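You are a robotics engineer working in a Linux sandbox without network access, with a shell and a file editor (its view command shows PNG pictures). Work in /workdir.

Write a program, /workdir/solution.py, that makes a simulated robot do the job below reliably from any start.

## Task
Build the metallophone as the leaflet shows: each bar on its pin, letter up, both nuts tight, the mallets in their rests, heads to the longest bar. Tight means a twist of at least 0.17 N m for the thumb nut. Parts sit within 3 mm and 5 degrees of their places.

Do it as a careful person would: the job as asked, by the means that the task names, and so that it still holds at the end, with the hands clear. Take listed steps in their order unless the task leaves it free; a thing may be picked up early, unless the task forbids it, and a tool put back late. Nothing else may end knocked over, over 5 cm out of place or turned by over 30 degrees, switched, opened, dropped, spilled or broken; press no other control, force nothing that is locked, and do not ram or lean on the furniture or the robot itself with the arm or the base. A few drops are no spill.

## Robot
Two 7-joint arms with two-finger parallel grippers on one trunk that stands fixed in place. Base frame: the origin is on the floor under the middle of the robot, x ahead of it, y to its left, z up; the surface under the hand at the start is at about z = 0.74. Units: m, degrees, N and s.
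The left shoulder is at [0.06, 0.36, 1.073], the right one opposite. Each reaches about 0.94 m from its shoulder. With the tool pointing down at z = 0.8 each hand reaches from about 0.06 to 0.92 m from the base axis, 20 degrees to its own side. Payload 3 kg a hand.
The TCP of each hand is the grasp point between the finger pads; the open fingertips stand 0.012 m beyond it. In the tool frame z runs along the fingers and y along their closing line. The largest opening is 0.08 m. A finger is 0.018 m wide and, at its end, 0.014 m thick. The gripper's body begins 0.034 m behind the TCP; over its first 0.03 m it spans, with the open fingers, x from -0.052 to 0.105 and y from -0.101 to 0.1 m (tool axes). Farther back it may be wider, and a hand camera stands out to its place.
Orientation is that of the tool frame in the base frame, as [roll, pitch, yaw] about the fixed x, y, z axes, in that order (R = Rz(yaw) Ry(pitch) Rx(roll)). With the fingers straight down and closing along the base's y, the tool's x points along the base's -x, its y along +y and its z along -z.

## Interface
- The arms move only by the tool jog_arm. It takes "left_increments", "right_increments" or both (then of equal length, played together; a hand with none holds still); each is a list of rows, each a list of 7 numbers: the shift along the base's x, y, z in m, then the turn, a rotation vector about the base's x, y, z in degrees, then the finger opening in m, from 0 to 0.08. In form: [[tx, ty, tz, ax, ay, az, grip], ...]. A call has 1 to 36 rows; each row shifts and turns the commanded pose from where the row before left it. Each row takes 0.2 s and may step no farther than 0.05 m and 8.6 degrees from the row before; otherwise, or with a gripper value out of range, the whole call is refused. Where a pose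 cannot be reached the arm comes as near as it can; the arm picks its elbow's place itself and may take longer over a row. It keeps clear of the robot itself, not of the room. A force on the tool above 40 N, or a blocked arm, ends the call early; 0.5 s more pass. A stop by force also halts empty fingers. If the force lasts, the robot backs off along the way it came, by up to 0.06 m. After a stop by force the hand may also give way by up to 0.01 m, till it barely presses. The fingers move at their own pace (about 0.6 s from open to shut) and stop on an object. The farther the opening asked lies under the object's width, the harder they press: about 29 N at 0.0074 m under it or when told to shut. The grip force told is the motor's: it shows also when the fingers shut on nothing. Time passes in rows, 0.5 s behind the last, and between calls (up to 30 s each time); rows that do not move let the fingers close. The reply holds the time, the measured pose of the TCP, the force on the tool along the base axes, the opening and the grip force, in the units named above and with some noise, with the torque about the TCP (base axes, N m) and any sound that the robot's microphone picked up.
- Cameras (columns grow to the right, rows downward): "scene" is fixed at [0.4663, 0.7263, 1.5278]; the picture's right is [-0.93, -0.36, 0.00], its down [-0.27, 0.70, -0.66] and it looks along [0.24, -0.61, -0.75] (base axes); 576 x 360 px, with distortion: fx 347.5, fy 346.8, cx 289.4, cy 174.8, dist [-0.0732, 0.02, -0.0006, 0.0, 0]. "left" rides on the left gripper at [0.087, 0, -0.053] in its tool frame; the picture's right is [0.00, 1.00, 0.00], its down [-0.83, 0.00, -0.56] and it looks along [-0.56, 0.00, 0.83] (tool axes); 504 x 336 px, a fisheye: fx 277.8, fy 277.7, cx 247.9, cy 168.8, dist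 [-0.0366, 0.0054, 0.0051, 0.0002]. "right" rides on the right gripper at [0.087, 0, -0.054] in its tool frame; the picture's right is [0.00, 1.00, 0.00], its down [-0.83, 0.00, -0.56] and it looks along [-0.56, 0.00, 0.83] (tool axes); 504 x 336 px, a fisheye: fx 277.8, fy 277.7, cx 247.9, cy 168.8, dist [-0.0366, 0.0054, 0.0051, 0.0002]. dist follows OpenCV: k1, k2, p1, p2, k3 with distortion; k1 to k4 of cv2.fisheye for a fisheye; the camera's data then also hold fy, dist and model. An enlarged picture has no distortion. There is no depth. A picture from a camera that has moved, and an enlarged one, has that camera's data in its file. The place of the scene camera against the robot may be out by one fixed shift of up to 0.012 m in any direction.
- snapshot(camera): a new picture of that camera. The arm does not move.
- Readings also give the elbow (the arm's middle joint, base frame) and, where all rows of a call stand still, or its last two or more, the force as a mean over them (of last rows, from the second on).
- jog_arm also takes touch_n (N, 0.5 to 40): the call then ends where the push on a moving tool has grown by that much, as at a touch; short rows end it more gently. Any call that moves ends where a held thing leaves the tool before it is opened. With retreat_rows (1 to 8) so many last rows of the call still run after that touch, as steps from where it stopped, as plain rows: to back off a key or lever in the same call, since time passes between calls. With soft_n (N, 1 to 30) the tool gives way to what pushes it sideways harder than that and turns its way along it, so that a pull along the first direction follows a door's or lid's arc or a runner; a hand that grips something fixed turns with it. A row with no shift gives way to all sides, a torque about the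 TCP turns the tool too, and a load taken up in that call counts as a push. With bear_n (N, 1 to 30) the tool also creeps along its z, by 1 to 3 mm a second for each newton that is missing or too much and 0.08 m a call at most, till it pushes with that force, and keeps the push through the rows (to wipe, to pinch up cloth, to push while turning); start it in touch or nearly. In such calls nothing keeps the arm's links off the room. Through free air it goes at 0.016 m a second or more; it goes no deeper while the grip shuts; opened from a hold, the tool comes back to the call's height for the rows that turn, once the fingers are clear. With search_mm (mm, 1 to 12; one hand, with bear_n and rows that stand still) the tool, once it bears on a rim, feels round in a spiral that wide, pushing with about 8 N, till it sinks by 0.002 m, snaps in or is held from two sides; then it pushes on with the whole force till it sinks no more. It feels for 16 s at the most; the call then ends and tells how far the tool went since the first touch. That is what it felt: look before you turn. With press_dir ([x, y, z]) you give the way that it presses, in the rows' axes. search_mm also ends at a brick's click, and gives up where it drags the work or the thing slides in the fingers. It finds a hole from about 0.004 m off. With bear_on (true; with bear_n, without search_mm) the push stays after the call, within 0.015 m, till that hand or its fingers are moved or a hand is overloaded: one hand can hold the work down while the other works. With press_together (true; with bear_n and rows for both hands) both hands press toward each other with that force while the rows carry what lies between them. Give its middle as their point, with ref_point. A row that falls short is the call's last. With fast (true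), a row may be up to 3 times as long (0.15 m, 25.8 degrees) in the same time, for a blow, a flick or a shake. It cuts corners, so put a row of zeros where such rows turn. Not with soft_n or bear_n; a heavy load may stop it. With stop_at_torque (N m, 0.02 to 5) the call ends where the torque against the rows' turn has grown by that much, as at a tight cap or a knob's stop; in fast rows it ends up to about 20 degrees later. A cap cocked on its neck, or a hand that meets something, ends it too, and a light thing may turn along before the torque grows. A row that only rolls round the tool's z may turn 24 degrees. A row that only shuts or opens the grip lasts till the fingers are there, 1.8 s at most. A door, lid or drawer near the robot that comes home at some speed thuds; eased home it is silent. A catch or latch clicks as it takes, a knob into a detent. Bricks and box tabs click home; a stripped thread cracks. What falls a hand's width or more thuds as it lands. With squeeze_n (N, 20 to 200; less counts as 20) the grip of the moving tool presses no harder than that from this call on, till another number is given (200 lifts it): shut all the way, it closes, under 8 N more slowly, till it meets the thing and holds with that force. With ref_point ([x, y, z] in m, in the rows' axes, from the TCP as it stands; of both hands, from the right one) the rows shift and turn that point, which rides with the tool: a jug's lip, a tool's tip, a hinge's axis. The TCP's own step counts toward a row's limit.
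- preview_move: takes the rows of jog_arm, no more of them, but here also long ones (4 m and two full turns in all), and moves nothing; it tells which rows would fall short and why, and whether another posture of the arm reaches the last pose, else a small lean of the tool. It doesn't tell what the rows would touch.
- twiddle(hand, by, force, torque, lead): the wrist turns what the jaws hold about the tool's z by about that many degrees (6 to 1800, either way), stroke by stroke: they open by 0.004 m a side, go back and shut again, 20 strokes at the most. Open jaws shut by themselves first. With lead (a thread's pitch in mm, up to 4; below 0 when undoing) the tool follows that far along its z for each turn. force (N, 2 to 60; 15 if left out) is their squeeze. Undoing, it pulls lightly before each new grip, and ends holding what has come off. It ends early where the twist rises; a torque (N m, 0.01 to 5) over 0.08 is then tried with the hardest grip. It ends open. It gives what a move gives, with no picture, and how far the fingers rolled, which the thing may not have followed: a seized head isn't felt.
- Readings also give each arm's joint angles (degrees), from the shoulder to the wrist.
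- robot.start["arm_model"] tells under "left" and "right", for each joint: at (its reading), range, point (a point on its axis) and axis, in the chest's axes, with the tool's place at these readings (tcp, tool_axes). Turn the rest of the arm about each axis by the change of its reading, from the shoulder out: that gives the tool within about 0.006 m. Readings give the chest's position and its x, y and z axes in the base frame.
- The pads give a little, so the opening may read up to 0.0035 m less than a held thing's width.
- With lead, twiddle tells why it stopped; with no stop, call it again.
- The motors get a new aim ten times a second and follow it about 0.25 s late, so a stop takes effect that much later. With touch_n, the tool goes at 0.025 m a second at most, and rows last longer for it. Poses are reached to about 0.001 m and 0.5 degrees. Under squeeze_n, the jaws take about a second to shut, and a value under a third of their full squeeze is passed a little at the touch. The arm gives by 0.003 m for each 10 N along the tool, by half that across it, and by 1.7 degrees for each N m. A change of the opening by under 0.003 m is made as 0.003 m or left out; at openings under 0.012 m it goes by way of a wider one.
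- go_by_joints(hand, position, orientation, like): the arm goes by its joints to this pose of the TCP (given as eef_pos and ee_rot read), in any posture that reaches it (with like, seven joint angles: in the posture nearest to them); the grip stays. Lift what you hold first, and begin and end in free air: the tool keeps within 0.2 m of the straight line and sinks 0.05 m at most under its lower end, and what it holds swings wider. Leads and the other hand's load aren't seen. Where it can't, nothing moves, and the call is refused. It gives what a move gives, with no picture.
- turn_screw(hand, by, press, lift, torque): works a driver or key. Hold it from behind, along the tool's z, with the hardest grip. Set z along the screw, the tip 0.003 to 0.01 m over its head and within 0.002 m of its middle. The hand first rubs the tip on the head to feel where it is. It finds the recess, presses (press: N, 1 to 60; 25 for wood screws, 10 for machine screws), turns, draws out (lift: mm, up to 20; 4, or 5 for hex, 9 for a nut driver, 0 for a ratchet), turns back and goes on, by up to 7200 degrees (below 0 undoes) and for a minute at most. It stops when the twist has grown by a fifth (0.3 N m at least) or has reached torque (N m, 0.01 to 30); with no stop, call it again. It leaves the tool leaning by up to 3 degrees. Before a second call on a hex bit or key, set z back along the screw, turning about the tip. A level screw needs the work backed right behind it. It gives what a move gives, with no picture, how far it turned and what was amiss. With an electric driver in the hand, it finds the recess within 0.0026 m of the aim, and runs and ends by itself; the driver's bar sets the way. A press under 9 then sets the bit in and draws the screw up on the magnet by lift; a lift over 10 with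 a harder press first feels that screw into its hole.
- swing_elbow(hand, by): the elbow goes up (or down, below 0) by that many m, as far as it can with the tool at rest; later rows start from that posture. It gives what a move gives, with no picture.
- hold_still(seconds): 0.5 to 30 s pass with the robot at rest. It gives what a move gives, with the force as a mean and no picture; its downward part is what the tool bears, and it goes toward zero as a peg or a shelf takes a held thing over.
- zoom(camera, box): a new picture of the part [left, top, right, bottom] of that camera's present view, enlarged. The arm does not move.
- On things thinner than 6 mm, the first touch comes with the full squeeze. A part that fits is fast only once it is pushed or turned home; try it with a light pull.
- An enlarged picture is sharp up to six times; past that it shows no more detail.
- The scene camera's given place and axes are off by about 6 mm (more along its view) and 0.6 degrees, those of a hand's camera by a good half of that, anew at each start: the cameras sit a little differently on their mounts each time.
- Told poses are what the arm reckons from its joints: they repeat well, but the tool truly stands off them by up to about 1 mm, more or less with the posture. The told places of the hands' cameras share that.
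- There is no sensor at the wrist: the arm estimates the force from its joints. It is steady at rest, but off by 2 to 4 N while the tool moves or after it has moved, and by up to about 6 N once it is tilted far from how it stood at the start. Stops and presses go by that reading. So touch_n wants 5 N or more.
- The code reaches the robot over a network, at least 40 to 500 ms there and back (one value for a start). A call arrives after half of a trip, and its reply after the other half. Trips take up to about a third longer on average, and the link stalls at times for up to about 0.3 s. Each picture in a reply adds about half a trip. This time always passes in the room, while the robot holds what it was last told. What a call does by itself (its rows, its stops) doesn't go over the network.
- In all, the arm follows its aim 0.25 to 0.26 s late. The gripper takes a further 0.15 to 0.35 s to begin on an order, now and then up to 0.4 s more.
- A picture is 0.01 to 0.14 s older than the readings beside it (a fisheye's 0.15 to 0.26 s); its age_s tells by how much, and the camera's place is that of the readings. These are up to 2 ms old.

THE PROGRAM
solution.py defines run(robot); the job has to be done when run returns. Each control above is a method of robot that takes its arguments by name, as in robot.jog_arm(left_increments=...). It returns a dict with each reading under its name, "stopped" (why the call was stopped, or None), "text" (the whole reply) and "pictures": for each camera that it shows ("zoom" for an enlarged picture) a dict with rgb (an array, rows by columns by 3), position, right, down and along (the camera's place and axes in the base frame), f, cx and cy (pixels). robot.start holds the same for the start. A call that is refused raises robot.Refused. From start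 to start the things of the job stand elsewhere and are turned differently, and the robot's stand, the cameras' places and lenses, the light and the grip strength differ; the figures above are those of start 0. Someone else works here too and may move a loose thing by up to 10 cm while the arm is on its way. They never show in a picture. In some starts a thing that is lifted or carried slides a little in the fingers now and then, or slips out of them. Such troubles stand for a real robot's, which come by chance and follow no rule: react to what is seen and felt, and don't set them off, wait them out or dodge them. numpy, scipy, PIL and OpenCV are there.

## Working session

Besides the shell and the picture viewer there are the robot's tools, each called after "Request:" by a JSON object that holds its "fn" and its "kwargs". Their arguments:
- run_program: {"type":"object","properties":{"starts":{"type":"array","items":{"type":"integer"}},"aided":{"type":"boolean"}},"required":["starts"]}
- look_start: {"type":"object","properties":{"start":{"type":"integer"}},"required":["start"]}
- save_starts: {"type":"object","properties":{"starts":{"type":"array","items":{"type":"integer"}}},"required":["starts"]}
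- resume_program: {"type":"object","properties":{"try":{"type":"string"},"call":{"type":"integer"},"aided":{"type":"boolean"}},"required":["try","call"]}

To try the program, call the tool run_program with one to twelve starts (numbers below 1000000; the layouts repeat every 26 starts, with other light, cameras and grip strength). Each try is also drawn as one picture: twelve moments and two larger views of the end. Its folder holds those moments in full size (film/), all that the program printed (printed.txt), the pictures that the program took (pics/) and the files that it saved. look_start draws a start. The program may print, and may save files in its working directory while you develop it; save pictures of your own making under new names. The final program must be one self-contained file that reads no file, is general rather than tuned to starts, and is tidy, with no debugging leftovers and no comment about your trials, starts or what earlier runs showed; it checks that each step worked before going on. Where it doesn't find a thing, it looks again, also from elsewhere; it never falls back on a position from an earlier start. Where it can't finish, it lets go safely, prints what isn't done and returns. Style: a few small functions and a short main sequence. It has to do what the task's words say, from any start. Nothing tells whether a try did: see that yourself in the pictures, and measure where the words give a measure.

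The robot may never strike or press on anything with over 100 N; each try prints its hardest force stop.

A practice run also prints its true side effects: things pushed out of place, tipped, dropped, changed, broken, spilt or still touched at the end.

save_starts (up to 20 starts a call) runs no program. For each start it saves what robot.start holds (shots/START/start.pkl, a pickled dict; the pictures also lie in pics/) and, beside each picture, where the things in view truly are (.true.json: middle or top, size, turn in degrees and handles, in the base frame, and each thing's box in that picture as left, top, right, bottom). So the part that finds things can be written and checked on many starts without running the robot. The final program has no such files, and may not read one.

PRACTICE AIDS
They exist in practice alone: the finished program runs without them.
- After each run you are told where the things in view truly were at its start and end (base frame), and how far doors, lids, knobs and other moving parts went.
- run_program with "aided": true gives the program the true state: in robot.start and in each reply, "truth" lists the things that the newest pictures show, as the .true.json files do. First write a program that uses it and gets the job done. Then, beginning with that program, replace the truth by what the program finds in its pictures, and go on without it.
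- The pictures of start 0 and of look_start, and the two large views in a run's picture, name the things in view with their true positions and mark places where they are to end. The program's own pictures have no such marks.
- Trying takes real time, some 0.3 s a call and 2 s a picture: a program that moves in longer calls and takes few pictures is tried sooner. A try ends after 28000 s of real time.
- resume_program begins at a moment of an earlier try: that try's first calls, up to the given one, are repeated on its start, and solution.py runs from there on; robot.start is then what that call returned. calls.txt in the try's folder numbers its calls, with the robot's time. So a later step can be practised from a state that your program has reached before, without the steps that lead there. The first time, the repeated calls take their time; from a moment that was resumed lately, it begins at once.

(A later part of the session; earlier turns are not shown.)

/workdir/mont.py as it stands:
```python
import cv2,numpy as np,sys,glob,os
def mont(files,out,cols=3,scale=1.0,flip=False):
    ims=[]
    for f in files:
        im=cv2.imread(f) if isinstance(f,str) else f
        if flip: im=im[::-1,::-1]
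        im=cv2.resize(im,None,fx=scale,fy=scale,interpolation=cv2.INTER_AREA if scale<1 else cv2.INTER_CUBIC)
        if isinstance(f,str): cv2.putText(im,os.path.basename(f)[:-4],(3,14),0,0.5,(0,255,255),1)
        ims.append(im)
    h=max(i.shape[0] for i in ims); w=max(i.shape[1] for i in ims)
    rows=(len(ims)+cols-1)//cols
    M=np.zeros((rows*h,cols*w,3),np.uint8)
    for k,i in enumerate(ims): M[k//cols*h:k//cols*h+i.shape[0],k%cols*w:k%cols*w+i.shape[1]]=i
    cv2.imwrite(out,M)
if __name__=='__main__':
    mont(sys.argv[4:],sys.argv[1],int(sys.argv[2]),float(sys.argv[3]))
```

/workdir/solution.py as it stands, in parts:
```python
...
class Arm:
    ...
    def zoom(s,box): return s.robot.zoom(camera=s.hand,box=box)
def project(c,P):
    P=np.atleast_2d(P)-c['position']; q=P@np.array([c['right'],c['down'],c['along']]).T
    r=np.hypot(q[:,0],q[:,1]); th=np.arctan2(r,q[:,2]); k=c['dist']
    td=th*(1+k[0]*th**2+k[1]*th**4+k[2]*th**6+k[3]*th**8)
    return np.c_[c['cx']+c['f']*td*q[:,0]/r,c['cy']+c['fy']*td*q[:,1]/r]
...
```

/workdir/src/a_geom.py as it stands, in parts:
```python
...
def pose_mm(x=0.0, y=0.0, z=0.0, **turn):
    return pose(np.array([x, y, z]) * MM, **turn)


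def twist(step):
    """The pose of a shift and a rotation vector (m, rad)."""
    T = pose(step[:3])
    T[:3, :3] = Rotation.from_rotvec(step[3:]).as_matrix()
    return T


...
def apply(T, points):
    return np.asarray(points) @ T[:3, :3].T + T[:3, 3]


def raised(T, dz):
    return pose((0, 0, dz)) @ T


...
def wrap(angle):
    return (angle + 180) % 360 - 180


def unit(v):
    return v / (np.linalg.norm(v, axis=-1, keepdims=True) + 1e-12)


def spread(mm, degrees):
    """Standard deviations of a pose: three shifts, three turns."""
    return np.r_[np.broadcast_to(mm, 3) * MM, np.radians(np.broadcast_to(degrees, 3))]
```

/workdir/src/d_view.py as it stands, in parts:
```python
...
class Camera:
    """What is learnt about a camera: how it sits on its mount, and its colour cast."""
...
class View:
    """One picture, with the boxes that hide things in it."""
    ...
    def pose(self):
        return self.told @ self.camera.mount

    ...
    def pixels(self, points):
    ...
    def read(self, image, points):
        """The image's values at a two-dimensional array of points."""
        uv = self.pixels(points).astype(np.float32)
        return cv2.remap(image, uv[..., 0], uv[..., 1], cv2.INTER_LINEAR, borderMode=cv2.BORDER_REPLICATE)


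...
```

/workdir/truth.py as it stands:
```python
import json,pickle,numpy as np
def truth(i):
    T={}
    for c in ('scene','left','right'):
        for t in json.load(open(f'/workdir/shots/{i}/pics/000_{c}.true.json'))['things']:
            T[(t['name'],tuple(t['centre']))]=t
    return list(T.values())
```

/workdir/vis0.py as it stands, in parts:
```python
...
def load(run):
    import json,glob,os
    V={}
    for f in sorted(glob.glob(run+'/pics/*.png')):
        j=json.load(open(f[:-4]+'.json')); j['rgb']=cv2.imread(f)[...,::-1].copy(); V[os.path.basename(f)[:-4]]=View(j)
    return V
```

View /workdir/tmp/a.png

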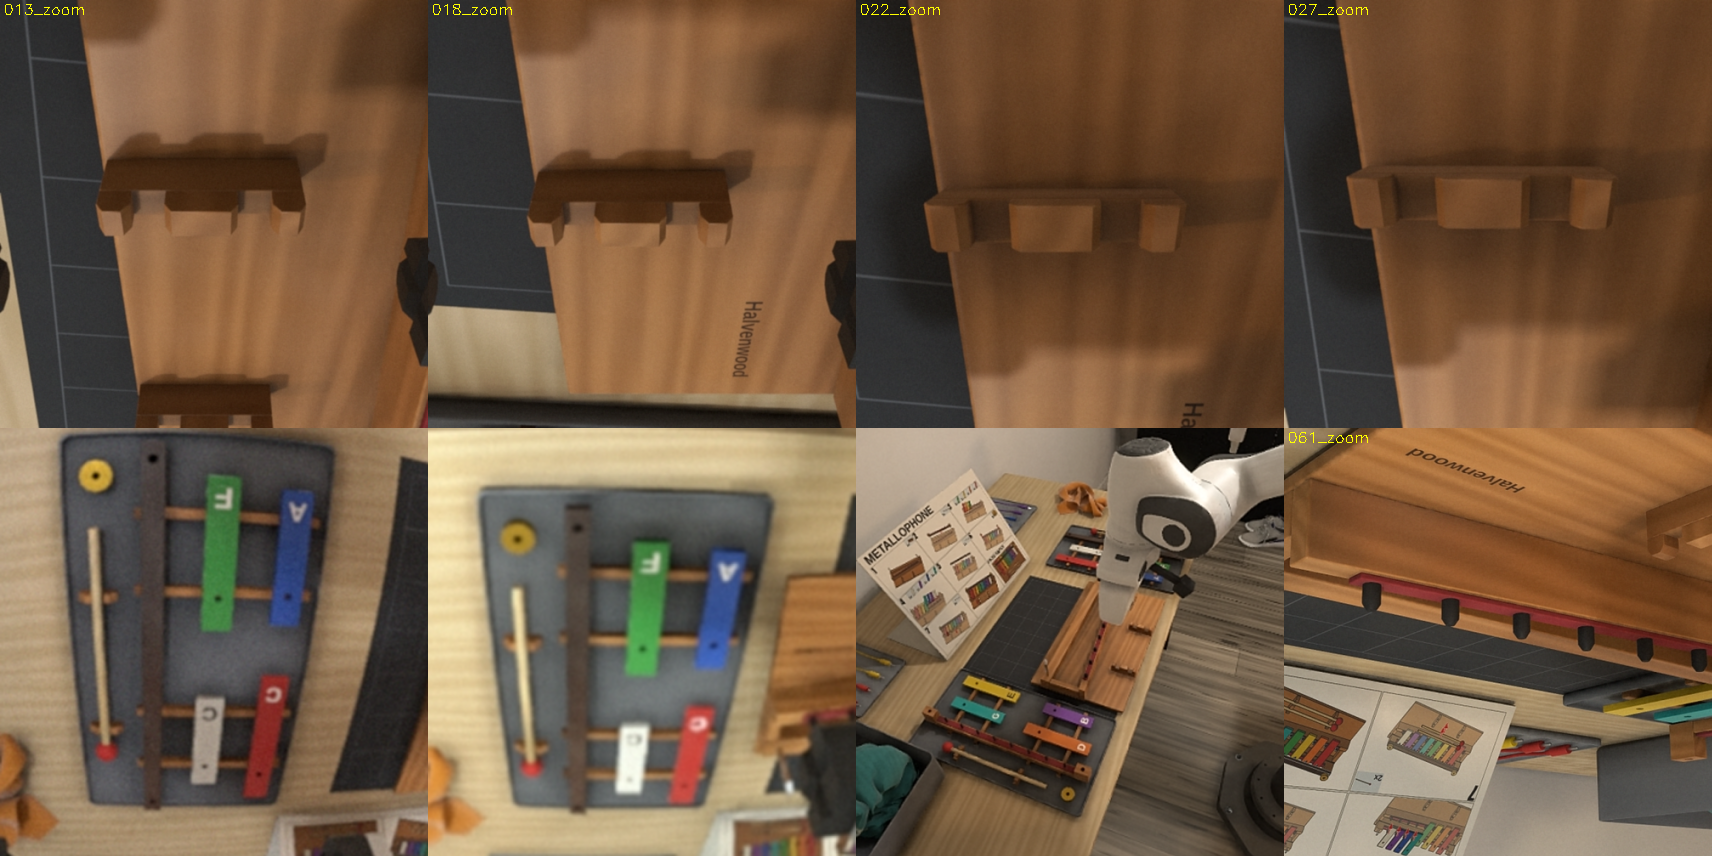

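```bash
cd /workdir && cat > src/b_model.py <<'E'


# ---------------------------------------------------------------- drawings of the parts

class Model:
    """A part as points along its edges, boxes that make up its bulk, and spots of its paint.

    An edge row holds: place, tangent, radius (of a round body's outline), the normals of the face
    that the edge bounds and of the face beyond it. `paint` tells the colour inside each edge.
    """

    def __init__(self):
        self.rows, self.paint, self.boxes, self.spots = np.zeros((0, 13)), np.zeros(0, object), [], []

    def add(self, paint, place, tangent, radius=0.0, face=(0, 0, 0), beyond=(0, 0, 0)):
        place = np.atleast_2d(place) * MM
        columns = [np.broadcast_to(v, (len(place), n)) for v, n in
                   ((unit(np.asarray(tangent, float)), 3), (radius * MM, 1), (face, 3), (beyond, 3))]
        self.rows = np.vstack([self.rows, np.hstack([place] + columns)])
        self.paint = np.r_[self.paint, [paint] * len(place)]

    def line(self, paint, a, b, step, **more):
        a, b = np.asarray(a, float), np.asarray(b, float)
        n = max(4, round(np.linalg.norm(b - a) / step))
        self.add(paint, a + np.outer((np.arange(n) + 0.5) / n, b - a), b - a, **more)

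    def solid(self, middle, size, yaw=0.0):
        self.boxes.append((pose_mm(*middle, yaw=yaw), np.array(size) * MM / 2))

    def box(self, paint, middle, size, yaw=0.0, step=4.0, flat=False):
        """A box; with `flat`, only the rim of its top."""
        self.solid(middle, size, yaw)
        axes = pose(yaw=yaw)[:3, :3].T
        sides = [(s * axes[i], size[i] / 2, i) for i in range(3) for s in (1, -1)]
        for face, depth, i in sides[4:5] if flat else sides:
            for beyond, width, j in sides:
                if i != j:
                    centre = middle + face * depth + beyond * width
                    half = np.cross(face, beyond) * size[3 - i - j] / 2
                    self.line(paint, centre - half, centre + half, step, face=face, beyond=-face if flat else beyond)

    def circle(self, paint, middle, radius, count=16, rim=None):
        """A level circle: a hole, or the "top" or "foot" rim of a cylinder."""
        turn = (np.arange(count) + 0.5) * 2 * np.pi / count
        out = np.c_[np.cos(turn), np.sin(turn), 0 * turn]
        face, beyond = {None: (UP, -UP), "top": (UP, out), "foot": (out, -UP)}[rim]
        self.add(paint, middle + radius * out, np.cross(UP, out), face=face, beyond=beyond)

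    def rod(self, paint, a, b, radius, step):
        self.line(paint, a, b, step, radius=radius)
        self.line(paint, b, a, step, radius=radius)

    def post(self, paint, x, y, foot, shoulder, tip, radius):
        """An upright cylinder with a tapered tip."""
        self.rod(paint, (x, y, foot), (x, y, shoulder), radius, 2.0)
        self.circle(paint, (x, y, foot), radius, 12, "foot")
        self.solid((x, y, (foot + tip) / 2), (1.4 * radius, 1.4 * radius, tip - foot))

    def ball(self, paint, middle, radius, count=32):
        turn = np.arange(count) * 2 * np.pi / count
        self.add(paint, np.tile(middle, (count, 1)), np.c_[np.cos(turn), np.sin(turn), 0 * turn], radius)
        self.solid(middle, [1.4 * radius] * 3)

    def patch(self, paint, middle, size, weight=1.0, yaw=0.0, margin=4.0):
        """A level patch to search for: its paint counts for it inside, and against it all round."""
        inner, outer = np.maximum(np.array(size) / 2 - margin, 1.5), np.array(size) / 2 + margin
        long, short = np.linspace(-1, 1, 3 + int(size[0] ** 0.5 / 3)), (-1, 0, 1)
        inside = [(a * inner[0], b * inner[1], 0) for a in long for b in (-1, 1)]
        around = ([(a * inner[0], b * outer[1], 0) for a in long for b in (-1, 1)]
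                  + [(a * outer[0], b * inner[1], 0) for a in (-1, 1) for b in short])
        for points, share in ((inside, weight), (around, -weight)):
            places = apply(pose_mm(*middle, yaw=yaw), np.array(points) * MM)
            self.spots.append((paint, places, share))

    def solids(self, T):
        return [(T @ box, half) for box, half in self.boxes]

    def edges(self, T, eye, hiders=()):
        """The edge points that show from `eye`: place, outward direction, paint, and whether on the outline."""
        R = T[:3, :3].T
        place, tangent = apply(T, self.rows[:, :3]), self.rows[:, 3:6] @ R
        sight = unit(place - eye)
        out = unit(np.cross(sight, tangent))
        place = place + out * self.rows[:, 6:7]
        shows = np.sum(self.rows[:, 7:10] @ R * sight, 1) <= 0
        outline = np.sum(self.rows[:, 10:13] @ R * sight, 1) >= 0
        shows[shows] = ~hidden(place[shows], eye, self.solids(T), -0.3 * MM)
        shows[shows] = ~hidden(place[shows], eye, hiders, 0.0)
        return place[shows], out[shows], self.paint[shows], outline[shows]


def hidden(points, eye, boxes, margin):
    """Whether the line from `eye` to each point runs through one of the boxes."""
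    hit = np.zeros(len(points), bool)
    for T, half in boxes:
        start, ray = (eye - T[:3, 3]) @ T[:3, :3], (points - eye) @ T[:3, :3] + 1e-12
        a, b = (-half - margin - start) / ray, (half + margin - start) / ray
        enter, leave = np.minimum(a, b).max(1), np.maximum(a, b).min(1)
        hit |= (enter < leave) & (enter < 1) & (leave > 0)
    return hit
E
cat > src/c_parts.py <<'E'


BARS = dict(red=150.0, orange=141.4, yellow=134.2, green=130.0, teal=122.6, blue=116.0, purple=109.0, white=106.0)
HOLE = 0.276                    # a bar's hole lies this share of its length from its middle
PITCH, STUD_X, STUD_Y = 38.0, 170.0, 72.0
WALL_Y, WALL_SLOPE = 1.3, 0.091  # the frame's slanting front wall
WALL_YAW = np.degrees(np.arctan(WALL_SLOPE))


def draw_frame():
    """x runs from the longest bar's end to the shortest's, y toward the studs."""
    m = Model()
    m.box("wood", (0, 0, 5), (370, 220, 10), step=8)
    m.box("wood", (0, STUD_Y, 22), (370, 22, 24), step=8)
    m.box("wood", (0, WALL_Y, 27.5), (370, 14, 35), WALL_YAW, step=12, flat=True)
    m.box("felt", (0, WALL_Y, 46.5), (321.3, 10, 3), WALL_YAW, flat=True)
    for x in np.arange(-4, 5) * PITCH:
        m.post("black", x, WALL_Y + WALL_SLOPE * x, 48, 56, 60, 3.9)
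    for end in (-1, 1):
        m.solid((end * 179, 35 + end * 8, 25), (12, 70 - end * 16, 30))
        m.solid((end * STUD_X, STUD_Y, 61.5), (4.2, 4.2, 55))
        m.rod("steel", (end * STUD_X, STUD_Y, 50), (end * STUD_X, STUD_Y, 87), 3.0, 2.0)
    for x in (-85, 50):
        m.box("wood", (x, -80, 17), (10, 60, 14))
        for y, width in ((-104.7, 10.5), (-80, 21), (-55.3, 10.5)):
            m.solid((x, y, 28), (10, width, 8))
    m.patch("wood", (0, 0, 15), (370, 220), 0.5, margin=14)
    m.patch("felt", (0, WALL_Y, 48), (321, 10), 0.5, WALL_YAW)
    return m


def draw_rail():
    m = Model()
    m.box("wood", (0, 0, 5.4), (312, 18, 10.8))
    m.box("felt", (0, 0, 12.4), (312, 12, 3.2), flat=True)
    for end in (-1, 1):
        m.box("wood", (end * STUD_X, 0, 16.5), (28, 18, 33))
        m.circle("black", (end * STUD_X, 0, 33), 3.75)
        m.patch("wood", (end * STUD_X, 0, 28), (28, 18), 0.2)
    for x in (np.arange(8) - 3.5) * PITCH:
        m.post("black", x, 0, 14, 26, 29.5, 2.0)
    m.patch("felt", (0, 0, 14), (312, 12), 0.6)
    return m


def draw_strip():
    m = Model()
    m.box("walnut", (0, 0, 5), (368, 18, 10))
    for end in (-1, 1):
        m.circle("black", (end * STUD_X, 0, 10), 3.75)
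    m.patch("walnut", (0, 0, 10), (368, 18))
    return m


def draw_bar(colour):
    m, length = Model(), BARS[colour]
    m.box(colour, (0, 0, 3), (length, 25, 6), step=3)
    m.circle("hole", (HOLE * length, 0, 6), 3.13)
    m.patch(colour, (0, 0, 6), (length, 25), margin=3.5)
    return m


def draw_nut():
    m = Model()
    m.circle("brass", (0, 0, 13), 12.3, 36, "top")
    m.circle("brass", (0, 0, 0), 12.3, 36, "foot")
    m.circle("hole", (0, 0, 13), 3.2)
    m.solid((0, 0, 6.5), (17, 17, 13))
    m.patch("brass", (0, 0, 10), (20, 20), margin=5)
    return m


def draw_mallet():
    """The origin lies on the shaft's axis."""
    m = Model()
    m.rod("birch", (-115, 0, 0), (92, 0, 0), 4.0, 4.0)
    m.line("birch", (-115, 2, 3.7), (-115, -2, 3.7), 1.0)
    m.solid((-11.5, 0, 0), (207, 5.6, 5.6))
    m.ball("red", (104, 0, 0), 11.0)
    m.patch("red", (104, 0, 0), (19, 19), 0.6, margin=5)
    m.patch("birch", (-11, 0, 0), (208, 8), 0.4)
    return m
E
cat > dev.py <<'E'
import glob,os,json,pickle,sys
exec(''.join(open(f).read() for f in sorted(glob.glob('/workdir/src/[a-d]_*.py'))))
from truth import truth
from mont import mont
def true_pose(t):
    n=t['name']; c=np.array(t['centre'],float); y=t['yaw']
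    if 'bar' in n: return n.split()[0],pose(c-[0,0,.003],y+90)
    if 'frame' in n: return 'frame',pose(c-[0,0,.0445],y)
    if 'rail' in n: return 'rail',pose(c-[0,0,.0165],y)
    if 'strip' in n: return 'strip',pose(c-[0,0,.005],y)
    if 'nut' in n: return 'nut',pose(c-[0,0,.0065],0)
    if 'mallet' in n: return 'mallet',pose(c,y+180)
    return 'tray',pose(c,y)
MODELS=dict(frame=draw_frame(),rail=draw_rail(),strip=draw_strip(),nut=draw_nut(),mallet=draw_mallet(),**{c:draw_bar(c) for c in BARS})
E
cat > col0.py <<'E'
from dev import *
rows={}
for i in range(26):
    s=pickle.load(open(f'shots/{i}/start.pkl','rb')); T=[true_pose(t) for t in truth(i)]
    for h in ('left','right'):
        v=View(s['pictures'][h],Camera()); got={}
        def samp(paint,P):
            ok=v.shows(P)&(v.pixels(P)[:,1]<215)
            if ok.sum()>=3: got.setdefault(paint,[]).append(v.read(v.rgb,P[ok][None])[0])
        for n,P in T:
            if n=='tray': continue
            for paint,pl,w in MODELS[n].spots:
                if w>0:
                    pl=pl.copy()
                    if n in BARS: pl[:,1]*=.3; pl[:,0]*=.4
                    if n=='nut': pl[:,:2]*=1
                    if n=='rail' and paint=='wood': continue
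                    samp(paint if n!='mallet' or paint!='red' else 'ball',apply(P,pl))
            if n in('purple','blue','green'): samp('tray',apply(P,np.array([[x,y,-.009] for x in(0,.01,-.01) for y in(.028,-.028) if n=='green' or (y>0)==(n=='purple')])))
            if n=='mallet': samp('table',apply(P,np.array([[x,np.sign(P[1,3])*y,-.018] for x in(-.1,-.05,0,.05) for y in(.07,.1)])))
        rows[i,h]={k:np.median(np.vstack(a),0) for k,a in got.items()}
pickle.dump(rows,open('tmp/cols.pkl','wb'))
def ft(c): l=np.log(c+4); return np.array([l[0]-l[1],l[2]-l[1],l.mean()])
names=sorted({k for r in rows.values() for k in r})
for ref in (None,'tray','table','wood'):
    print('ref',ref)
    for n in names:
        A=np.array([ft(r[n])-(ft(r[ref]) if ref else 0) for r in rows.values() if n in r and (ref is None or ref in r)])
        if len(A)>3: print(f'  {n:8s}',len(A),np.median(A,0).round(2),'iqr/1.35',((np.percentile(A,75,0)-np.percentile(A,25,0))/1.35).round(3),'5-95',np.percentile(A,5,0).round(2),np.percentile(A,95,0).round(2))
E
python3 col0.py
```

```text
ref None
  ball     9 [ 0.93 -0.21  3.99] iqr/1.35 [0.28  0.069 0.368] 5-95 [ 0.45 -0.26  3.66] [ 1.15 -0.08  4.59]
  birch    50 [ 0.13 -0.24  4.5 ] iqr/1.35 [0.035 0.072 0.323] 5-95 [ 0.01 -0.34  4.1 ] [ 0.19 -0.1   5.05]
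  blue     49 [-0.32  0.55  4.29] iqr/1.35 [0.056 0.059 0.135] 5-95 [-0.41  0.45  4.09] [-0.22  0.63  4.52]
  brass    51 [ 0.26 -0.98  4.33] iqr/1.35 [0.039 0.116 0.22 ] 5-95 [ 0.18 -1.14  3.99] [ 0.34 -0.72  4.71]
  felt     45 [ 0.54 -0.17  3.94] iqr/1.35 [0.202 0.115 0.204] 5-95 [ 0.29 -0.41  3.64] [ 0.79 -0.03  4.32]
  green    46 [-0.64 -0.67  4.33] iqr/1.35 [0.084 0.083 0.155] 5-95 [-0.73 -0.8   4.05] [-0.49 -0.53  4.57]
  orange   26 [ 0.61 -0.76  4.41] iqr/1.35 [0.029 0.099 0.143] 5-95 [ 0.56 -0.84  4.18] [ 0.67 -0.61  4.67]
  purple   31 [0.47 0.67 4.51] iqr/1.35 [0.041 0.1   0.13 ] 5-95 [0.38 0.47 4.29] [0.54 0.75 4.79]
  red      12 [ 1.02 -0.12  4.25] iqr/1.35 [0.063 0.033 0.107] 5-95 [ 0.78 -0.14  4.05] [ 1.14 -0.07  4.54]
  table    50 [ 0.14 -0.27  4.92] iqr/1.35 [0.042 0.073 0.318] 5-95 [ 0.07 -0.39  4.47] [ 0.22 -0.18  5.25]
  teal     9 [-0.82 -0.06  4.44] iqr/1.35 [0.076 0.052 0.077] 5-95 [-0.92 -0.1   4.28] [-0.66 -0.01  4.63]
  tray     50 [-0.03  0.02  4.14] iqr/1.35 [0.106 0.084 0.19 ] 5-95 [-0.25 -0.11  3.81] [0.04 0.34 4.41]
  walnut   47 [ 0.16 -0.11  3.97] iqr/1.35 [0.055 0.057 0.17 ] 5-95 [ 0.06 -0.21  3.48] [ 0.24 -0.02  4.2 ]
  white    11 [ 0.03 -0.07  5.15] iqr/1.35 [0.053 0.031 0.221] 5-95 [-0.03 -0.11  4.89] [ 0.1  -0.01  5.38]
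  wood     50 [ 0.39 -0.53  4.46] iqr/1.35 [0.045 0.064 0.147] 5-95 [ 0.35 -0.63  4.26] [ 0.46 -0.42  4.69]
  yellow   12 [ 0.18 -1.03  4.62] iqr/1.35 [0.033 0.215 0.09 ] 5-95 [ 0.11 -1.31  4.27] [ 0.22 -0.73  4.77]
ref tray
  ball     9 [ 1.01 -0.32 -0.24] iqr/1.35 [0.175 0.176 0.428] 5-95 [ 0.52 -0.46 -0.75] [ 1.22 -0.16  0.83]
  birch    50 [ 0.14 -0.26  0.45] iqr/1.35 [0.146 0.113 0.461] 5-95 [ 0.06 -0.56 -0.09] [ 0.4  -0.13  0.94]
  blue     49 [-0.33  0.54  0.16] iqr/1.35 [0.18  0.169 0.203] 5-95 [-0.41  0.18 -0.02] [-0.05  0.63  0.49]
  brass    50 [ 0.26 -1.01  0.2 ] iqr/1.35 [0.141 0.109 0.362] 5-95 [ 0.2  -1.35 -0.25] [ 0.59 -0.8   0.68]
  felt     45 [ 0.65 -0.26 -0.2 ] iqr/1.35 [0.245 0.162 0.23 ] 5-95 [ 0.33 -0.55 -0.46] [ 0.93 -0.07  0.33]
  green    46 [-0.65 -0.71  0.24] iqr/1.35 [0.227 0.096 0.125] 5-95 [-0.74 -0.93 -0.11] [-0.29 -0.54  0.39]
  orange   26 [ 0.77 -0.86  0.24] iqr/1.35 [0.139 0.184 0.188] 5-95 [ 0.56 -1.2   0.01] [ 0.91 -0.62  0.79]
  purple   31 [0.58 0.54 0.34] iqr/1.35 [0.15  0.161 0.158] 5-95 [ 0.38  0.34 -0.01] [0.75 0.71 0.77]
  red      12 [ 1.09 -0.15  0.03] iqr/1.35 [0.117 0.151 0.222] 5-95 [ 0.79 -0.46 -0.13] [ 1.21 -0.08  0.53]
  table    50 [ 0.17 -0.28  0.8 ] iqr/1.35 [0.159 0.152 0.42 ] 5-95 [ 0.08 -0.64  0.29] [ 0.45 -0.19  1.26]
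  teal     9 [-0.74 -0.09  0.19] iqr/1.35 [0.08  0.142 0.07 ] 5-95 [-0.82 -0.4   0.08] [-0.62 -0.05  0.42]
  tray     50 [0. 0. 0.] iqr/1.35 [0. 0. 0.] 5-95 [0. 0. 0.] [0. 0. 0.]
  walnut   47 [ 0.18 -0.12 -0.14] iqr/1.35 [0.135 0.121 0.248] 5-95 [ 0.09 -0.44 -0.61] [ 0.45 -0.03  0.22]
  white    11 [ 0.08 -0.11  1.02] iqr/1.35 [0.113 0.17  0.198] 5-95 [ 0.02 -0.43  0.77] [ 0.24 -0.05  1.28]
  wood     50 [ 0.42 -0.55  0.31] iqr/1.35 [0.103 0.115 0.248] 5-95 [ 0.35 -0.84  0.07] [ 0.67 -0.46  0.67]
  yellow   12 [ 0.19 -1.04  0.42] iqr/1.35 [0.057 0.286 0.101] 5-95 [ 0.11 -1.57  0.14] [ 0.36 -0.69  0.67]
ref table
  ball     9 [ 0.78  0.13 -0.71] iqr/1.35 [0.258 0.068 0.152] 5-95 [ 0.26  0.09 -1.11] [ 0.97  0.2  -0.  ]
  birch    50 [-0.02  0.04 -0.25] iqr/1.35 [0.026 0.05  0.262] 5-95 [-0.08 -0.03 -0.81] [ 0.02  0.16 -0.07]
  blue     49 [-0.47  0.82 -0.67] iqr/1.35 [0.034 0.048 0.264] 5-95 [-0.54  0.72 -0.87] [-0.41  0.91 -0.2 ]
  brass    50 [ 0.12 -0.7  -0.6 ] iqr/1.35 [0.03  0.117 0.214] 5-95 [ 0.07 -0.85 -0.82] [ 0.19 -0.44 -0.28]
  felt     45 [ 0.38  0.1  -0.91] iqr/1.35 [0.199 0.133 0.23 ] 5-95 [ 0.1  -0.14 -1.29] [ 0.63  0.27 -0.55]
  green    46 [-0.78 -0.43 -0.6 ] iqr/1.35 [0.062 0.124 0.275] 5-95 [-0.85 -0.51 -0.93] [-0.69 -0.21 -0.15]
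  orange   26 [ 0.44 -0.45 -0.25] iqr/1.35 [0.025 0.046 0.205] 5-95 [ 0.39 -0.52 -0.56] [ 0.5  -0.31 -0.04]
  purple   31 [ 0.31  0.99 -0.24] iqr/1.35 [0.031 0.088 0.218] 5-95 [ 0.25  0.7  -0.63] [ 0.36  1.06 -0.02]
  red      12 [ 0.84  0.21 -0.37] iqr/1.35 [0.072 0.048 0.228] 5-95 [ 0.59  0.09 -0.91] [ 1.    0.27 -0.14]
  table    50 [0. 0. 0.] iqr/1.35 [0. 0. 0.] 5-95 [0. 0. 0.] [0. 0. 0.]
  teal     9 [-1.    0.24 -0.3 ] iqr/1.35 [0.108 0.036 0.143] 5-95 [-1.09  0.21 -0.75] [-0.79  0.29 -0.21]
  tray     50 [-0.17  0.28 -0.8 ] iqr/1.35 [0.159 0.152 0.42 ] 5-95 [-0.45  0.19 -1.26] [-0.08  0.64 -0.29]
  walnut   47 [ 0.04  0.16 -1.01] iqr/1.35 [0.042 0.048 0.202] 5-95 [-0.1   0.08 -1.28] [ 0.09  0.27 -0.55]
  white    11 [-0.15  0.25  0.51] iqr/1.35 [0.043 0.042 0.254] 5-95 [-0.19  0.16  0.02] [-0.09  0.3   0.7 ]
  wood     50 [ 0.26 -0.25 -0.47] iqr/1.35 [0.055 0.082 0.316] 5-95 [ 0.18 -0.34 -0.71] [ 0.31 -0.13 -0.03]
  yellow   12 [ 0.03 -0.79 -0.29] iqr/1.35 [0.029 0.162 0.254] 5-95 [-0.02 -0.97 -0.68] [ 0.05 -0.48 -0.02]
ref wood
  ball     9 [ 0.56  0.3  -0.51] iqr/1.35 [0.237 0.078 0.357] 5-95 [ 0.09  0.25 -1.  ] [0.79 0.4  0.09]
  birch    50 [-0.28  0.29 -0.01] iqr/1.35 [0.045 0.075 0.364] 5-95 [-0.35  0.17 -0.32] [-0.21  0.41  0.57]
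  blue     49 [-0.73  1.07 -0.17] iqr/1.35 [0.077 0.092 0.079] 5-95 [-0.81  0.95 -0.34] [-0.62  1.16  0.07]
  brass    50 [-0.13 -0.47 -0.19] iqr/1.35 [0.049 0.099 0.189] 5-95 [-0.2  -0.61 -0.41] [-0.05 -0.26  0.21]
  felt     45 [ 0.16  0.34 -0.5 ] iqr/1.35 [0.188 0.077 0.15 ] 5-95 [-0.12  0.06 -0.81] [ 0.42  0.47 -0.19]
  green    46 [-1.03 -0.14 -0.18] iqr/1.35 [0.093 0.048 0.167] 5-95 [-1.15 -0.21 -0.4 ] [-0.9  -0.04  0.09]
  orange   26 [ 0.22 -0.26 -0.02] iqr/1.35 [0.023 0.06  0.064] 5-95 [ 0.17 -0.35 -0.15] [ 0.25 -0.07  0.11]
  purple   31 [0.09 1.17 0.05] iqr/1.35 [0.039 0.071 0.124] 5-95 [-0.02  1.02 -0.13] [0.13 1.26 0.32]
  red      12 [ 0.63  0.4  -0.24] iqr/1.35 [0.057 0.028 0.092] 5-95 [ 0.42  0.35 -0.49] [ 0.71  0.44 -0.12]
  table    50 [-0.26  0.25  0.47] iqr/1.35 [0.055 0.082 0.316] 5-95 [-0.31  0.13  0.03] [-0.18  0.34  0.71]
  teal     9 [-1.2   0.47 -0.02] iqr/1.35 [0.054 0.02  0.162] 5-95 [-1.3   0.42 -0.24] [-1.06  0.52  0.16]
  tray     50 [-0.42  0.55 -0.31] iqr/1.35 [0.103 0.115 0.248] 5-95 [-0.67  0.46 -0.67] [-0.35  0.84 -0.07]
  walnut   47 [-0.23  0.42 -0.51] iqr/1.35 [0.049 0.038 0.172] 5-95 [-0.33  0.32 -0.92] [-0.17  0.49 -0.15]
  white    11 [-0.37  0.42  0.67] iqr/1.35 [0.032 0.034 0.168] 5-95 [-0.41  0.36  0.37] [-0.29  0.47  0.78]
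  wood     50 [0. 0. 0.] iqr/1.35 [0. 0. 0.] 5-95 [0. 0. 0.] [0. 0. 0.]
  yellow   12 [-0.22 -0.51  0.14] iqr/1.35 [0.033 0.25  0.165] 5-95 [-0.3  -0.77 -0.15] [-0.19 -0.16  0.27]
```

```bash
cd /workdir && cat > src/d_view.py <<'E'


# ---------------------------------------------------------------- pictures

# log(R/G), log(B/G) and log brightness
PAINTS = dict(red=(1.05, -0.1, 4.2), orange=(0.61, -0.77, 4.4), yellow=(0.19, -1.15, 4.6), green=(-0.65, -0.67, 4.3),
              teal=(-0.82, -0.06, 4.45), blue=(-0.32, 0.55, 4.3), purple=(0.47, 0.67, 4.45), white=(0.04, -0.07, 5.1),
              wood=(0.4, -0.53, 4.4), felt=(0.8, 0.0, 4.0), walnut=(0.17, -0.11, 3.85), birch=(0.13, -0.26, 4.8),
              brass=(0.25, -1.0, 4.35), black=(0.05, 0.0, 3.2))


class Camera:
    """How a camera truly sits on its mount, against the place that is told."""

    def __init__(self):
        self.mount = np.eye(4)


def told_pose(picture):
    T = pose(picture["position"])
    T[:3, :3] = Rotation.from_matrix(np.array([picture["right"], picture["down"], picture["along"]]).T).as_matrix()
    return T


def project(lens, T, points):
    q = (points - T[:3, 3]) @ T[:3, :3]
    if lens.get("model") == "fisheye":
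        side = np.hypot(q[..., 0], q[..., 1]) + 1e-12
        angle = np.arctan2(side, q[..., 2])
        scale = angle * np.polyval([*lens["dist"][::-1], 1], angle ** 2) / side
    else:
        scale = 1 / np.maximum(q[..., 2], 1e-6)
    return q[..., :2] * scale[..., None] * (lens["f"], lens.get("fy", lens["f"])) + (lens["cx"], lens["cy"])


class View:
    """One picture, with the boxes of the hand that stand in it."""

    def __init__(self, picture, camera, hand=()):
        self.lens, self.camera, self.hand, self.told = picture, camera, list(hand), told_pose(picture)
        self.rgb = cv2.GaussianBlur(picture["rgb"].astype(np.float32), (0, 0), 0.7)
        self.likenesses = {}

    @property
    def pose(self):
        return self.told @ self.camera.mount

    @property
    def eye(self):
        return self.pose[:3, 3]

    def pixels(self, points):
        return project(self.lens, self.pose, points)

    def shows(self, points, border=3):
        uv = self.pixels(points)
        return np.all((uv > border) & (uv < np.array(self.rgb.shape[1::-1]) - 1 - border), -1)

    def read(self, image, points):
        """The image's values at a two-dimensional array of points."""
        uv = self.pixels(points).astype(np.float32)
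        return cv2.remap(image, uv[..., 0], uv[..., 1], cv2.INTER_LINEAR, borderMode=cv2.BORDER_REPLICATE)

    def likeness(self, paint):
        """How much each pixel looks like the paint (0 to 1); hue counts most, as gloss pales a colour."""
        if paint not in self.likenesses:
            r, g, b = np.moveaxis(np.log(cv2.GaussianBlur(self.rgb, (0, 0), 0.8) + 4), 2, 0)
            u, v, light = PAINTS[paint]
            depth, du, dv = np.hypot(u, v), r - g - u, b - g - v
            off = (((du * u + dv * v) / depth / (0.08 + 0.2 * depth)) ** 2
                   + ((du * v - dv * u) / depth / (0.08 + 0.06 * depth)) ** 2 + (((r + g + b) / 3 - light) / 0.6) ** 2)
            self.likenesses[paint] = (1 / (1 + off)).astype(np.float32)
        return self.likenesses[paint]


def find_edges(view, model, T, reach, hiders=()):
    """Looks across each of the model's edges for the nearest strong step in colour; from afar, for its paint's end.

    Gives the edge points, their outward directions, how far out the step lies, how clear it is
    (0 to 1) and the size of a pixel there.
    """
    place, out, paint, outline = model.edges(T, view.eye, view.hand + list(hiders))
    by_paint = reach > 2 * MM
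    keep = view.shows(place, 6) & (outline & np.isin(paint, list(PAINTS)) if by_paint else True)
    place, out, paint = place[keep], out[keep], paint[keep]
    if not len(place):
        return place, out, np.zeros(0), np.zeros(0), np.zeros(0)
    pixel = 1e-5 / np.linalg.norm(view.pixels(place + 1e-5 * out) - view.pixels(place), axis=1)
    span = np.maximum(reach, 1.5 * pixel)
    count = int(np.clip(np.median(span / pixel) * 2, 4, 24))
    ticks = np.arange(-count - 1, count + 2) / count
    across = place[:, None] + (ticks * span[:, None])[..., None] * out[:, None]
    lever = (np.maximum(pixel * (1 + by_paint), span / count)[:, None] * out)[:, None]
    along = (np.cross(out, unit(place - view.eye)) * 1.5 * pixel[:, None])[:, None]

    def fall(image, rows=slice(None)):
        return sum(view.read(image, (across + k * along - lever)[rows])
                   - view.read(image, (across + k * along + lever)[rows]) for k in (-1, 0, 1)) / 3

    if by_paint:
        strength = np.zeros(across.shape[:2])
        for name in set(paint):
            strength[paint == name] = 70 * np.maximum(fall(view.likeness(name), paint == name), 0)
    else:
        strength = np.linalg.norm(fall(view.rgb), axis=2)
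    before, here, after = strength[:, :-2], strength[:, 1:-1], strength[:, 2:]
    merit = np.where((here >= before) & (here >= after), here / (here + 25) * np.exp(-ticks[1:-1] ** 2), 0)
    best = np.arange(len(place)), merit.argmax(1)
    bend = np.minimum(before[best] - 2 * here[best] + after[best], -1e-6)
    offset = (ticks[1:-1][best[1]] + np.clip((before[best] - after[best]) / bend / 2, -1, 1) / count) * span
    clear = np.where(merit[best] > 0, here[best] ** 2 / (here[best] ** 2 + 10 ** 2), 0)
    return place, out, offset, clear, pixel


def leverage(T, place, out):
    """How far each edge point moves outward for a small shift or turn of T in its own axes."""
    return np.hstack([out @ T[:3, :3], np.cross(place - T[:3, 3], out) @ T[:3, :3]])


def fit(items, views, reach, hiders=(), camera=None):
    """Fits the poses of items (model, guess, spread) to the views, and with them the mount of `camera`.

    The guesses may be out by `reach` (mm).
    """
    guesses = [guess for _, guess, _ in items] + ([camera.mount] if camera else [])
    firmness = np.concatenate([s for _, _, s in items] + ([spread(5, 0.5)] if camera else [])) ** -2
    poses = guesses
    for reach in [reach * MM] + [r * MM for r in (9, 6, 4, 3, 2, 1.4, 0.9, 0.6) if r <= reach]:
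        rows, offsets, weights, scatter = [], [], [], []
        for view in views:
            for i, (model, _, _) in enumerate(items):
                place, out, offset, clear, pixel = find_edges(view, model, poses[i], reach, hiders)
                row = np.zeros((len(place), len(firmness)))
                row[:, 6 * i:6 * i + 6] = leverage(poses[i], place, out)
                if camera:
                    row[:, -6:] = -leverage(view.pose, place, out)
                rows.append(row)
                offsets.append(offset)
                weights.append(clear / (0.2 * MM + reach / 3 + pixel) ** 2)
                scatter.append(np.maximum(reach / 4, pixel / 2))
        rows, offsets, weights, scatter = map(np.concatenate, (rows, offsets, weights, scatter))
        back = np.concatenate([gap(T, guess) for T, guess in zip(poses, guesses)])
        step = np.zeros(len(firmness))
        for slack in (4, 2, 1, 1, 1):
            weighted = rows.T * weights / (1 + ((offsets - rows @ step) / scatter / slack) ** 2) ** 2
            step = np.linalg.solve(weighted @ rows + np.diag(firmness), weighted @ offsets + firmness * back)
        poses = [T @ twist(s) for T, s in zip(poses, step.reshape(-1, 6))]
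        if camera:
            camera.mount = poses[-1]
    return poses[:len(items)]


def support(model, T, views, hiders=()):
    """The share of the model's visible edges that the views bear out."""
    found = [find_edges(view, model, T, 1.5 * MM, hiders)[2:] for view in views]
    offset, clear, pixel = map(np.concatenate, zip(*found))
    return np.sum((np.abs(offset) < 0.25 * MM + 0.6 * pixel) * np.minimum(2 * clear, 1)) / max(len(offset), 15)


def plan(views, paint, cells):
    """How much each of a grid of points looks like the paint, mostly as seen from above it."""
    total, weight = 0.0, 1e-4
    for view in views:
        clear = view.shows(cells) & ~hidden(cells.reshape(-1, 3), view.eye, view.hand, 0.0).reshape(cells.shape[:2])
        steep = clear * unit(view.eye - cells)[..., 2] ** 8
        total, weight = total + steep * view.read(view.likeness(paint), cells), weight + steep
    return (total / weight).astype(np.float32)


def search(model, views, low, high, z, yaws, count=4, cell=2.5 * MM):
    """The level poses at height z, between the corners low and high, where the model's paint shows best."""
    pad = int(max(np.linalg.norm(places[:, :2], axis=1).max() for _, places, _ in model.spots) / cell) + 2
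    nx, ny = ((np.array(high) - low) / cell).astype(int)
    grid = np.dstack([*np.mgrid[-pad:nx + pad, -pad:ny + pad] * cell, np.zeros((nx + 2 * pad, ny + 2 * pad))])
    layers = {(paint, places[0, 2]) for paint, places, _ in model.spots}
    plans = {(paint, level): plan(views, paint, grid + (*low, z + level)) for paint, level in layers}
    scores = np.zeros((len(yaws), nx, ny), np.float32)
    for score, yaw in zip(scores, yaws):
        for paint, places, share in model.spots:
            steps = np.round(apply(pose(yaw=yaw), places)[:, :2] / cell).astype(int) + pad
            layer = plans[paint, places[0, 2]]
            score += share / len(steps) * sum(layer[i:i + nx, j:j + ny] for i, j in steps)
    best, turn, found = scores.max(0), scores.argmax(0), []
    for _ in range(count):
        i, j = np.unravel_index(best.argmax(), best.shape)
        found.append((best[i, j], pose((low[0] + i * cell, low[1] + j * cell, z), yaws[turn[i, j]])))
        best[max(i - 9, 0):i + 10, max(j - 9, 0):j + 10] = -1
    return found
E
cat > src/e_arm.py <<'E'


# ---------------------------------------------------------------- the arms

FLIP = pose(roll=180)   # from the tool's axes to the hand's: x toward the camera, z away from the fingertips
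WIDE = 0.08
TRAVEL = TABLE + 0.15   # the height of the TCP on its way


def hand_boxes(T, opening):
    """Fingers, body and camera of a hand at T."""
    m = Model()
    for side in (-1, 1):
        m.solid((0, side * (opening / MM / 2 + 7), -2), (18, 14, 20))
        m.solid((0, side * (opening / MM / 2 + 14), 21), (22, 26, 26))
    m.solid((0, 0, 66), (66, 204, 64))
    m.solid((-35, 0, 72), (34, 40, 56))
    m.solid((85, 0, 66), (56, 60, 64))
    return m.solids(T)


class Arm:
    def __init__(self, robot, side):
        self.robot, self.side, self.sign = robot, side, 1 if side == "left" else -1
        self.shoulder = np.array([0.06, 0.36 * self.sign, robot.start["chest position"][2]])
        self.home = pose((0.45, 0.5 * self.sign, 1.02), 180)
        self.note(robot.start)
        self.aim, self.opening, self.camera = self.at, WIDE, Camera()
        self.lens = robot.start["pictures"][side]
        self.lens_place = inv(self.at) @ told_pose(self.lens)

    def note(self, reply):
        roll, pitch, yaw = reply[self.side + "_ee_rot"]
        self.at = pose(reply[self.side + "_eef_pos"], yaw, pitch, roll) @ FLIP
        self.width, self.force = reply[self.side + "_width"], np.array(reply[self.side + "_contact_force"])
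        return reply

    def heading(self, T):
        """The hand's yaw, counted so that the wrist's joint never passes its stop; and how far that joint is turned."""
        out = T[:3, 3] - self.shoulder
        middle = np.degrees(np.arctan2(out[1], out[0])) + 180 - 45 * self.sign
        turn = wrap(np.degrees(np.arctan2(-T[0, 1], T[1, 1])) - middle)
        return middle + turn, abs(turn)

    def reaches(self, T):
        flange = T[:3, 3] + 0.207 * T[:3, 2] - self.shoulder
        up = flange @ T[:3, 2]
        out = np.linalg.norm(flange - up * T[:3, 2]) - 0.088
        return 0.25 < np.hypot(out, up) < 0.708 and self.heading(T)[1] < 156

    def jog(self, poses, **options):
        """Runs through the poses, a row for each; tells whether nothing stopped the hand."""
        for first in range(0, len(poses), 36):
            rows = []
            for T in poses[first:first + 36]:
                turn = Rotation.from_matrix(T[:3, :3] @ self.aim[:3, :3].T).as_rotvec(degrees=True)
                rows.append([*map(float, T[:3, 3] - self.aim[:3, 3]), *map(float, turn), float(self.opening)])
                self.aim = T
            if self.note(self.robot.jog_arm(**{self.side + "_increments": rows}, **options))["stopped"]:
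                self.aim = self.at
                return False
        return True

    def move(self, goal, step=0.035, **options):
        """Straight to the goal, easing in and out, in steps of at most `step`."""
        ends = (self.aim, goal)
        yaws = [self.heading(T)[0] for T in ends]
        leans = [gap(pose(T[:3, 3], yaw), T)[3:] for T, yaw in zip(ends, yaws)]
        way, turn = goal[:3, 3] - self.aim[:3, 3], yaws[1] - yaws[0]
        angle = abs(turn) + np.degrees(np.linalg.norm(leans[1] - leans[0]))
        count = int(1.3 * max(np.linalg.norm(way) / step, angle / 8)) + 1
        even = np.arange(1, count + 1) / count
        poses = [pose(self.aim[:3, 3] + s * way, yaws[0] + s * turn) @ twist(np.r_[0, 0, 0, leans[0] + s * (leans[1] - leans[0])])
                 for s in even - 0.3 * np.sin(2 * np.pi * even) / (2 * np.pi)]
        return self.jog(poses + [goal], **options)

    def feel(self, goal, step=0.003):
        """Slowly to the goal; stops at a touch."""
        return self.move(goal, step, touch_n=8)

    def travel(self, goal, height=TRAVEL):
        """Up, across and down to the goal."""
        if np.linalg.norm(gap(self.aim, goal) / spread(25, 8)) > 1:
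            for T in (self.aim, goal):
                if T[2, 3] < height - 0.005 and not self.move(raised(T, height - T[2, 3])):
                    return False
        return self.move(goal)

    def grip(self, opening):
        self.opening = float(np.clip(opening, 0, WIDE))
        self.jog([self.aim])

    def look(self, point=None, size=0.0, wide=True):
        """A whole picture, and an enlarged one that is about `size` across at the point."""
        hand = hand_boxes(self.at, self.width)[:5]
        pictures = [self.note(self.robot.snapshot(camera=self.side))["pictures"][self.side]] if wide else []
        if point is not None:
            T = self.at @ self.lens_place
            half = np.clip(self.lens["f"] * size / 2 / np.linalg.norm(point - T[:3, 3]), 42, 150)
            middle = np.clip(project(self.lens, T, point), half, np.array(self.lens["rgb"].shape[1::-1]) - half)
            box = [int(v) for v in (*(middle - half), *(middle + half))]
            pictures.append(self.note(self.robot.zoom(camera=self.side, box=box))["pictures"]["zoom"])
        return [View(picture, self.camera, hand) for picture in pictures]
E
cat > probe.py <<'E'

def run(robot):
    import pickle
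    arms=[Arm(robot,'left'),Arm(robot,'right')]
    for a in arms: a.travel(a.home)
    V=[]
    for a in arms:
        for y in (0.45,0.2,0.0) if a.sign>0 else (-0.35,-0.12):
            a.move(pose((0.63,y,1.03),180)); v=a.look()[0]; V.append((a.side,v.lens,a.at,a.width))
        a.move(a.home)
    pickle.dump(V,open('views.pkl','wb'))
E
cat src/[a-e]_*.py probe.py > solution.py
```

```text
(no output)
```

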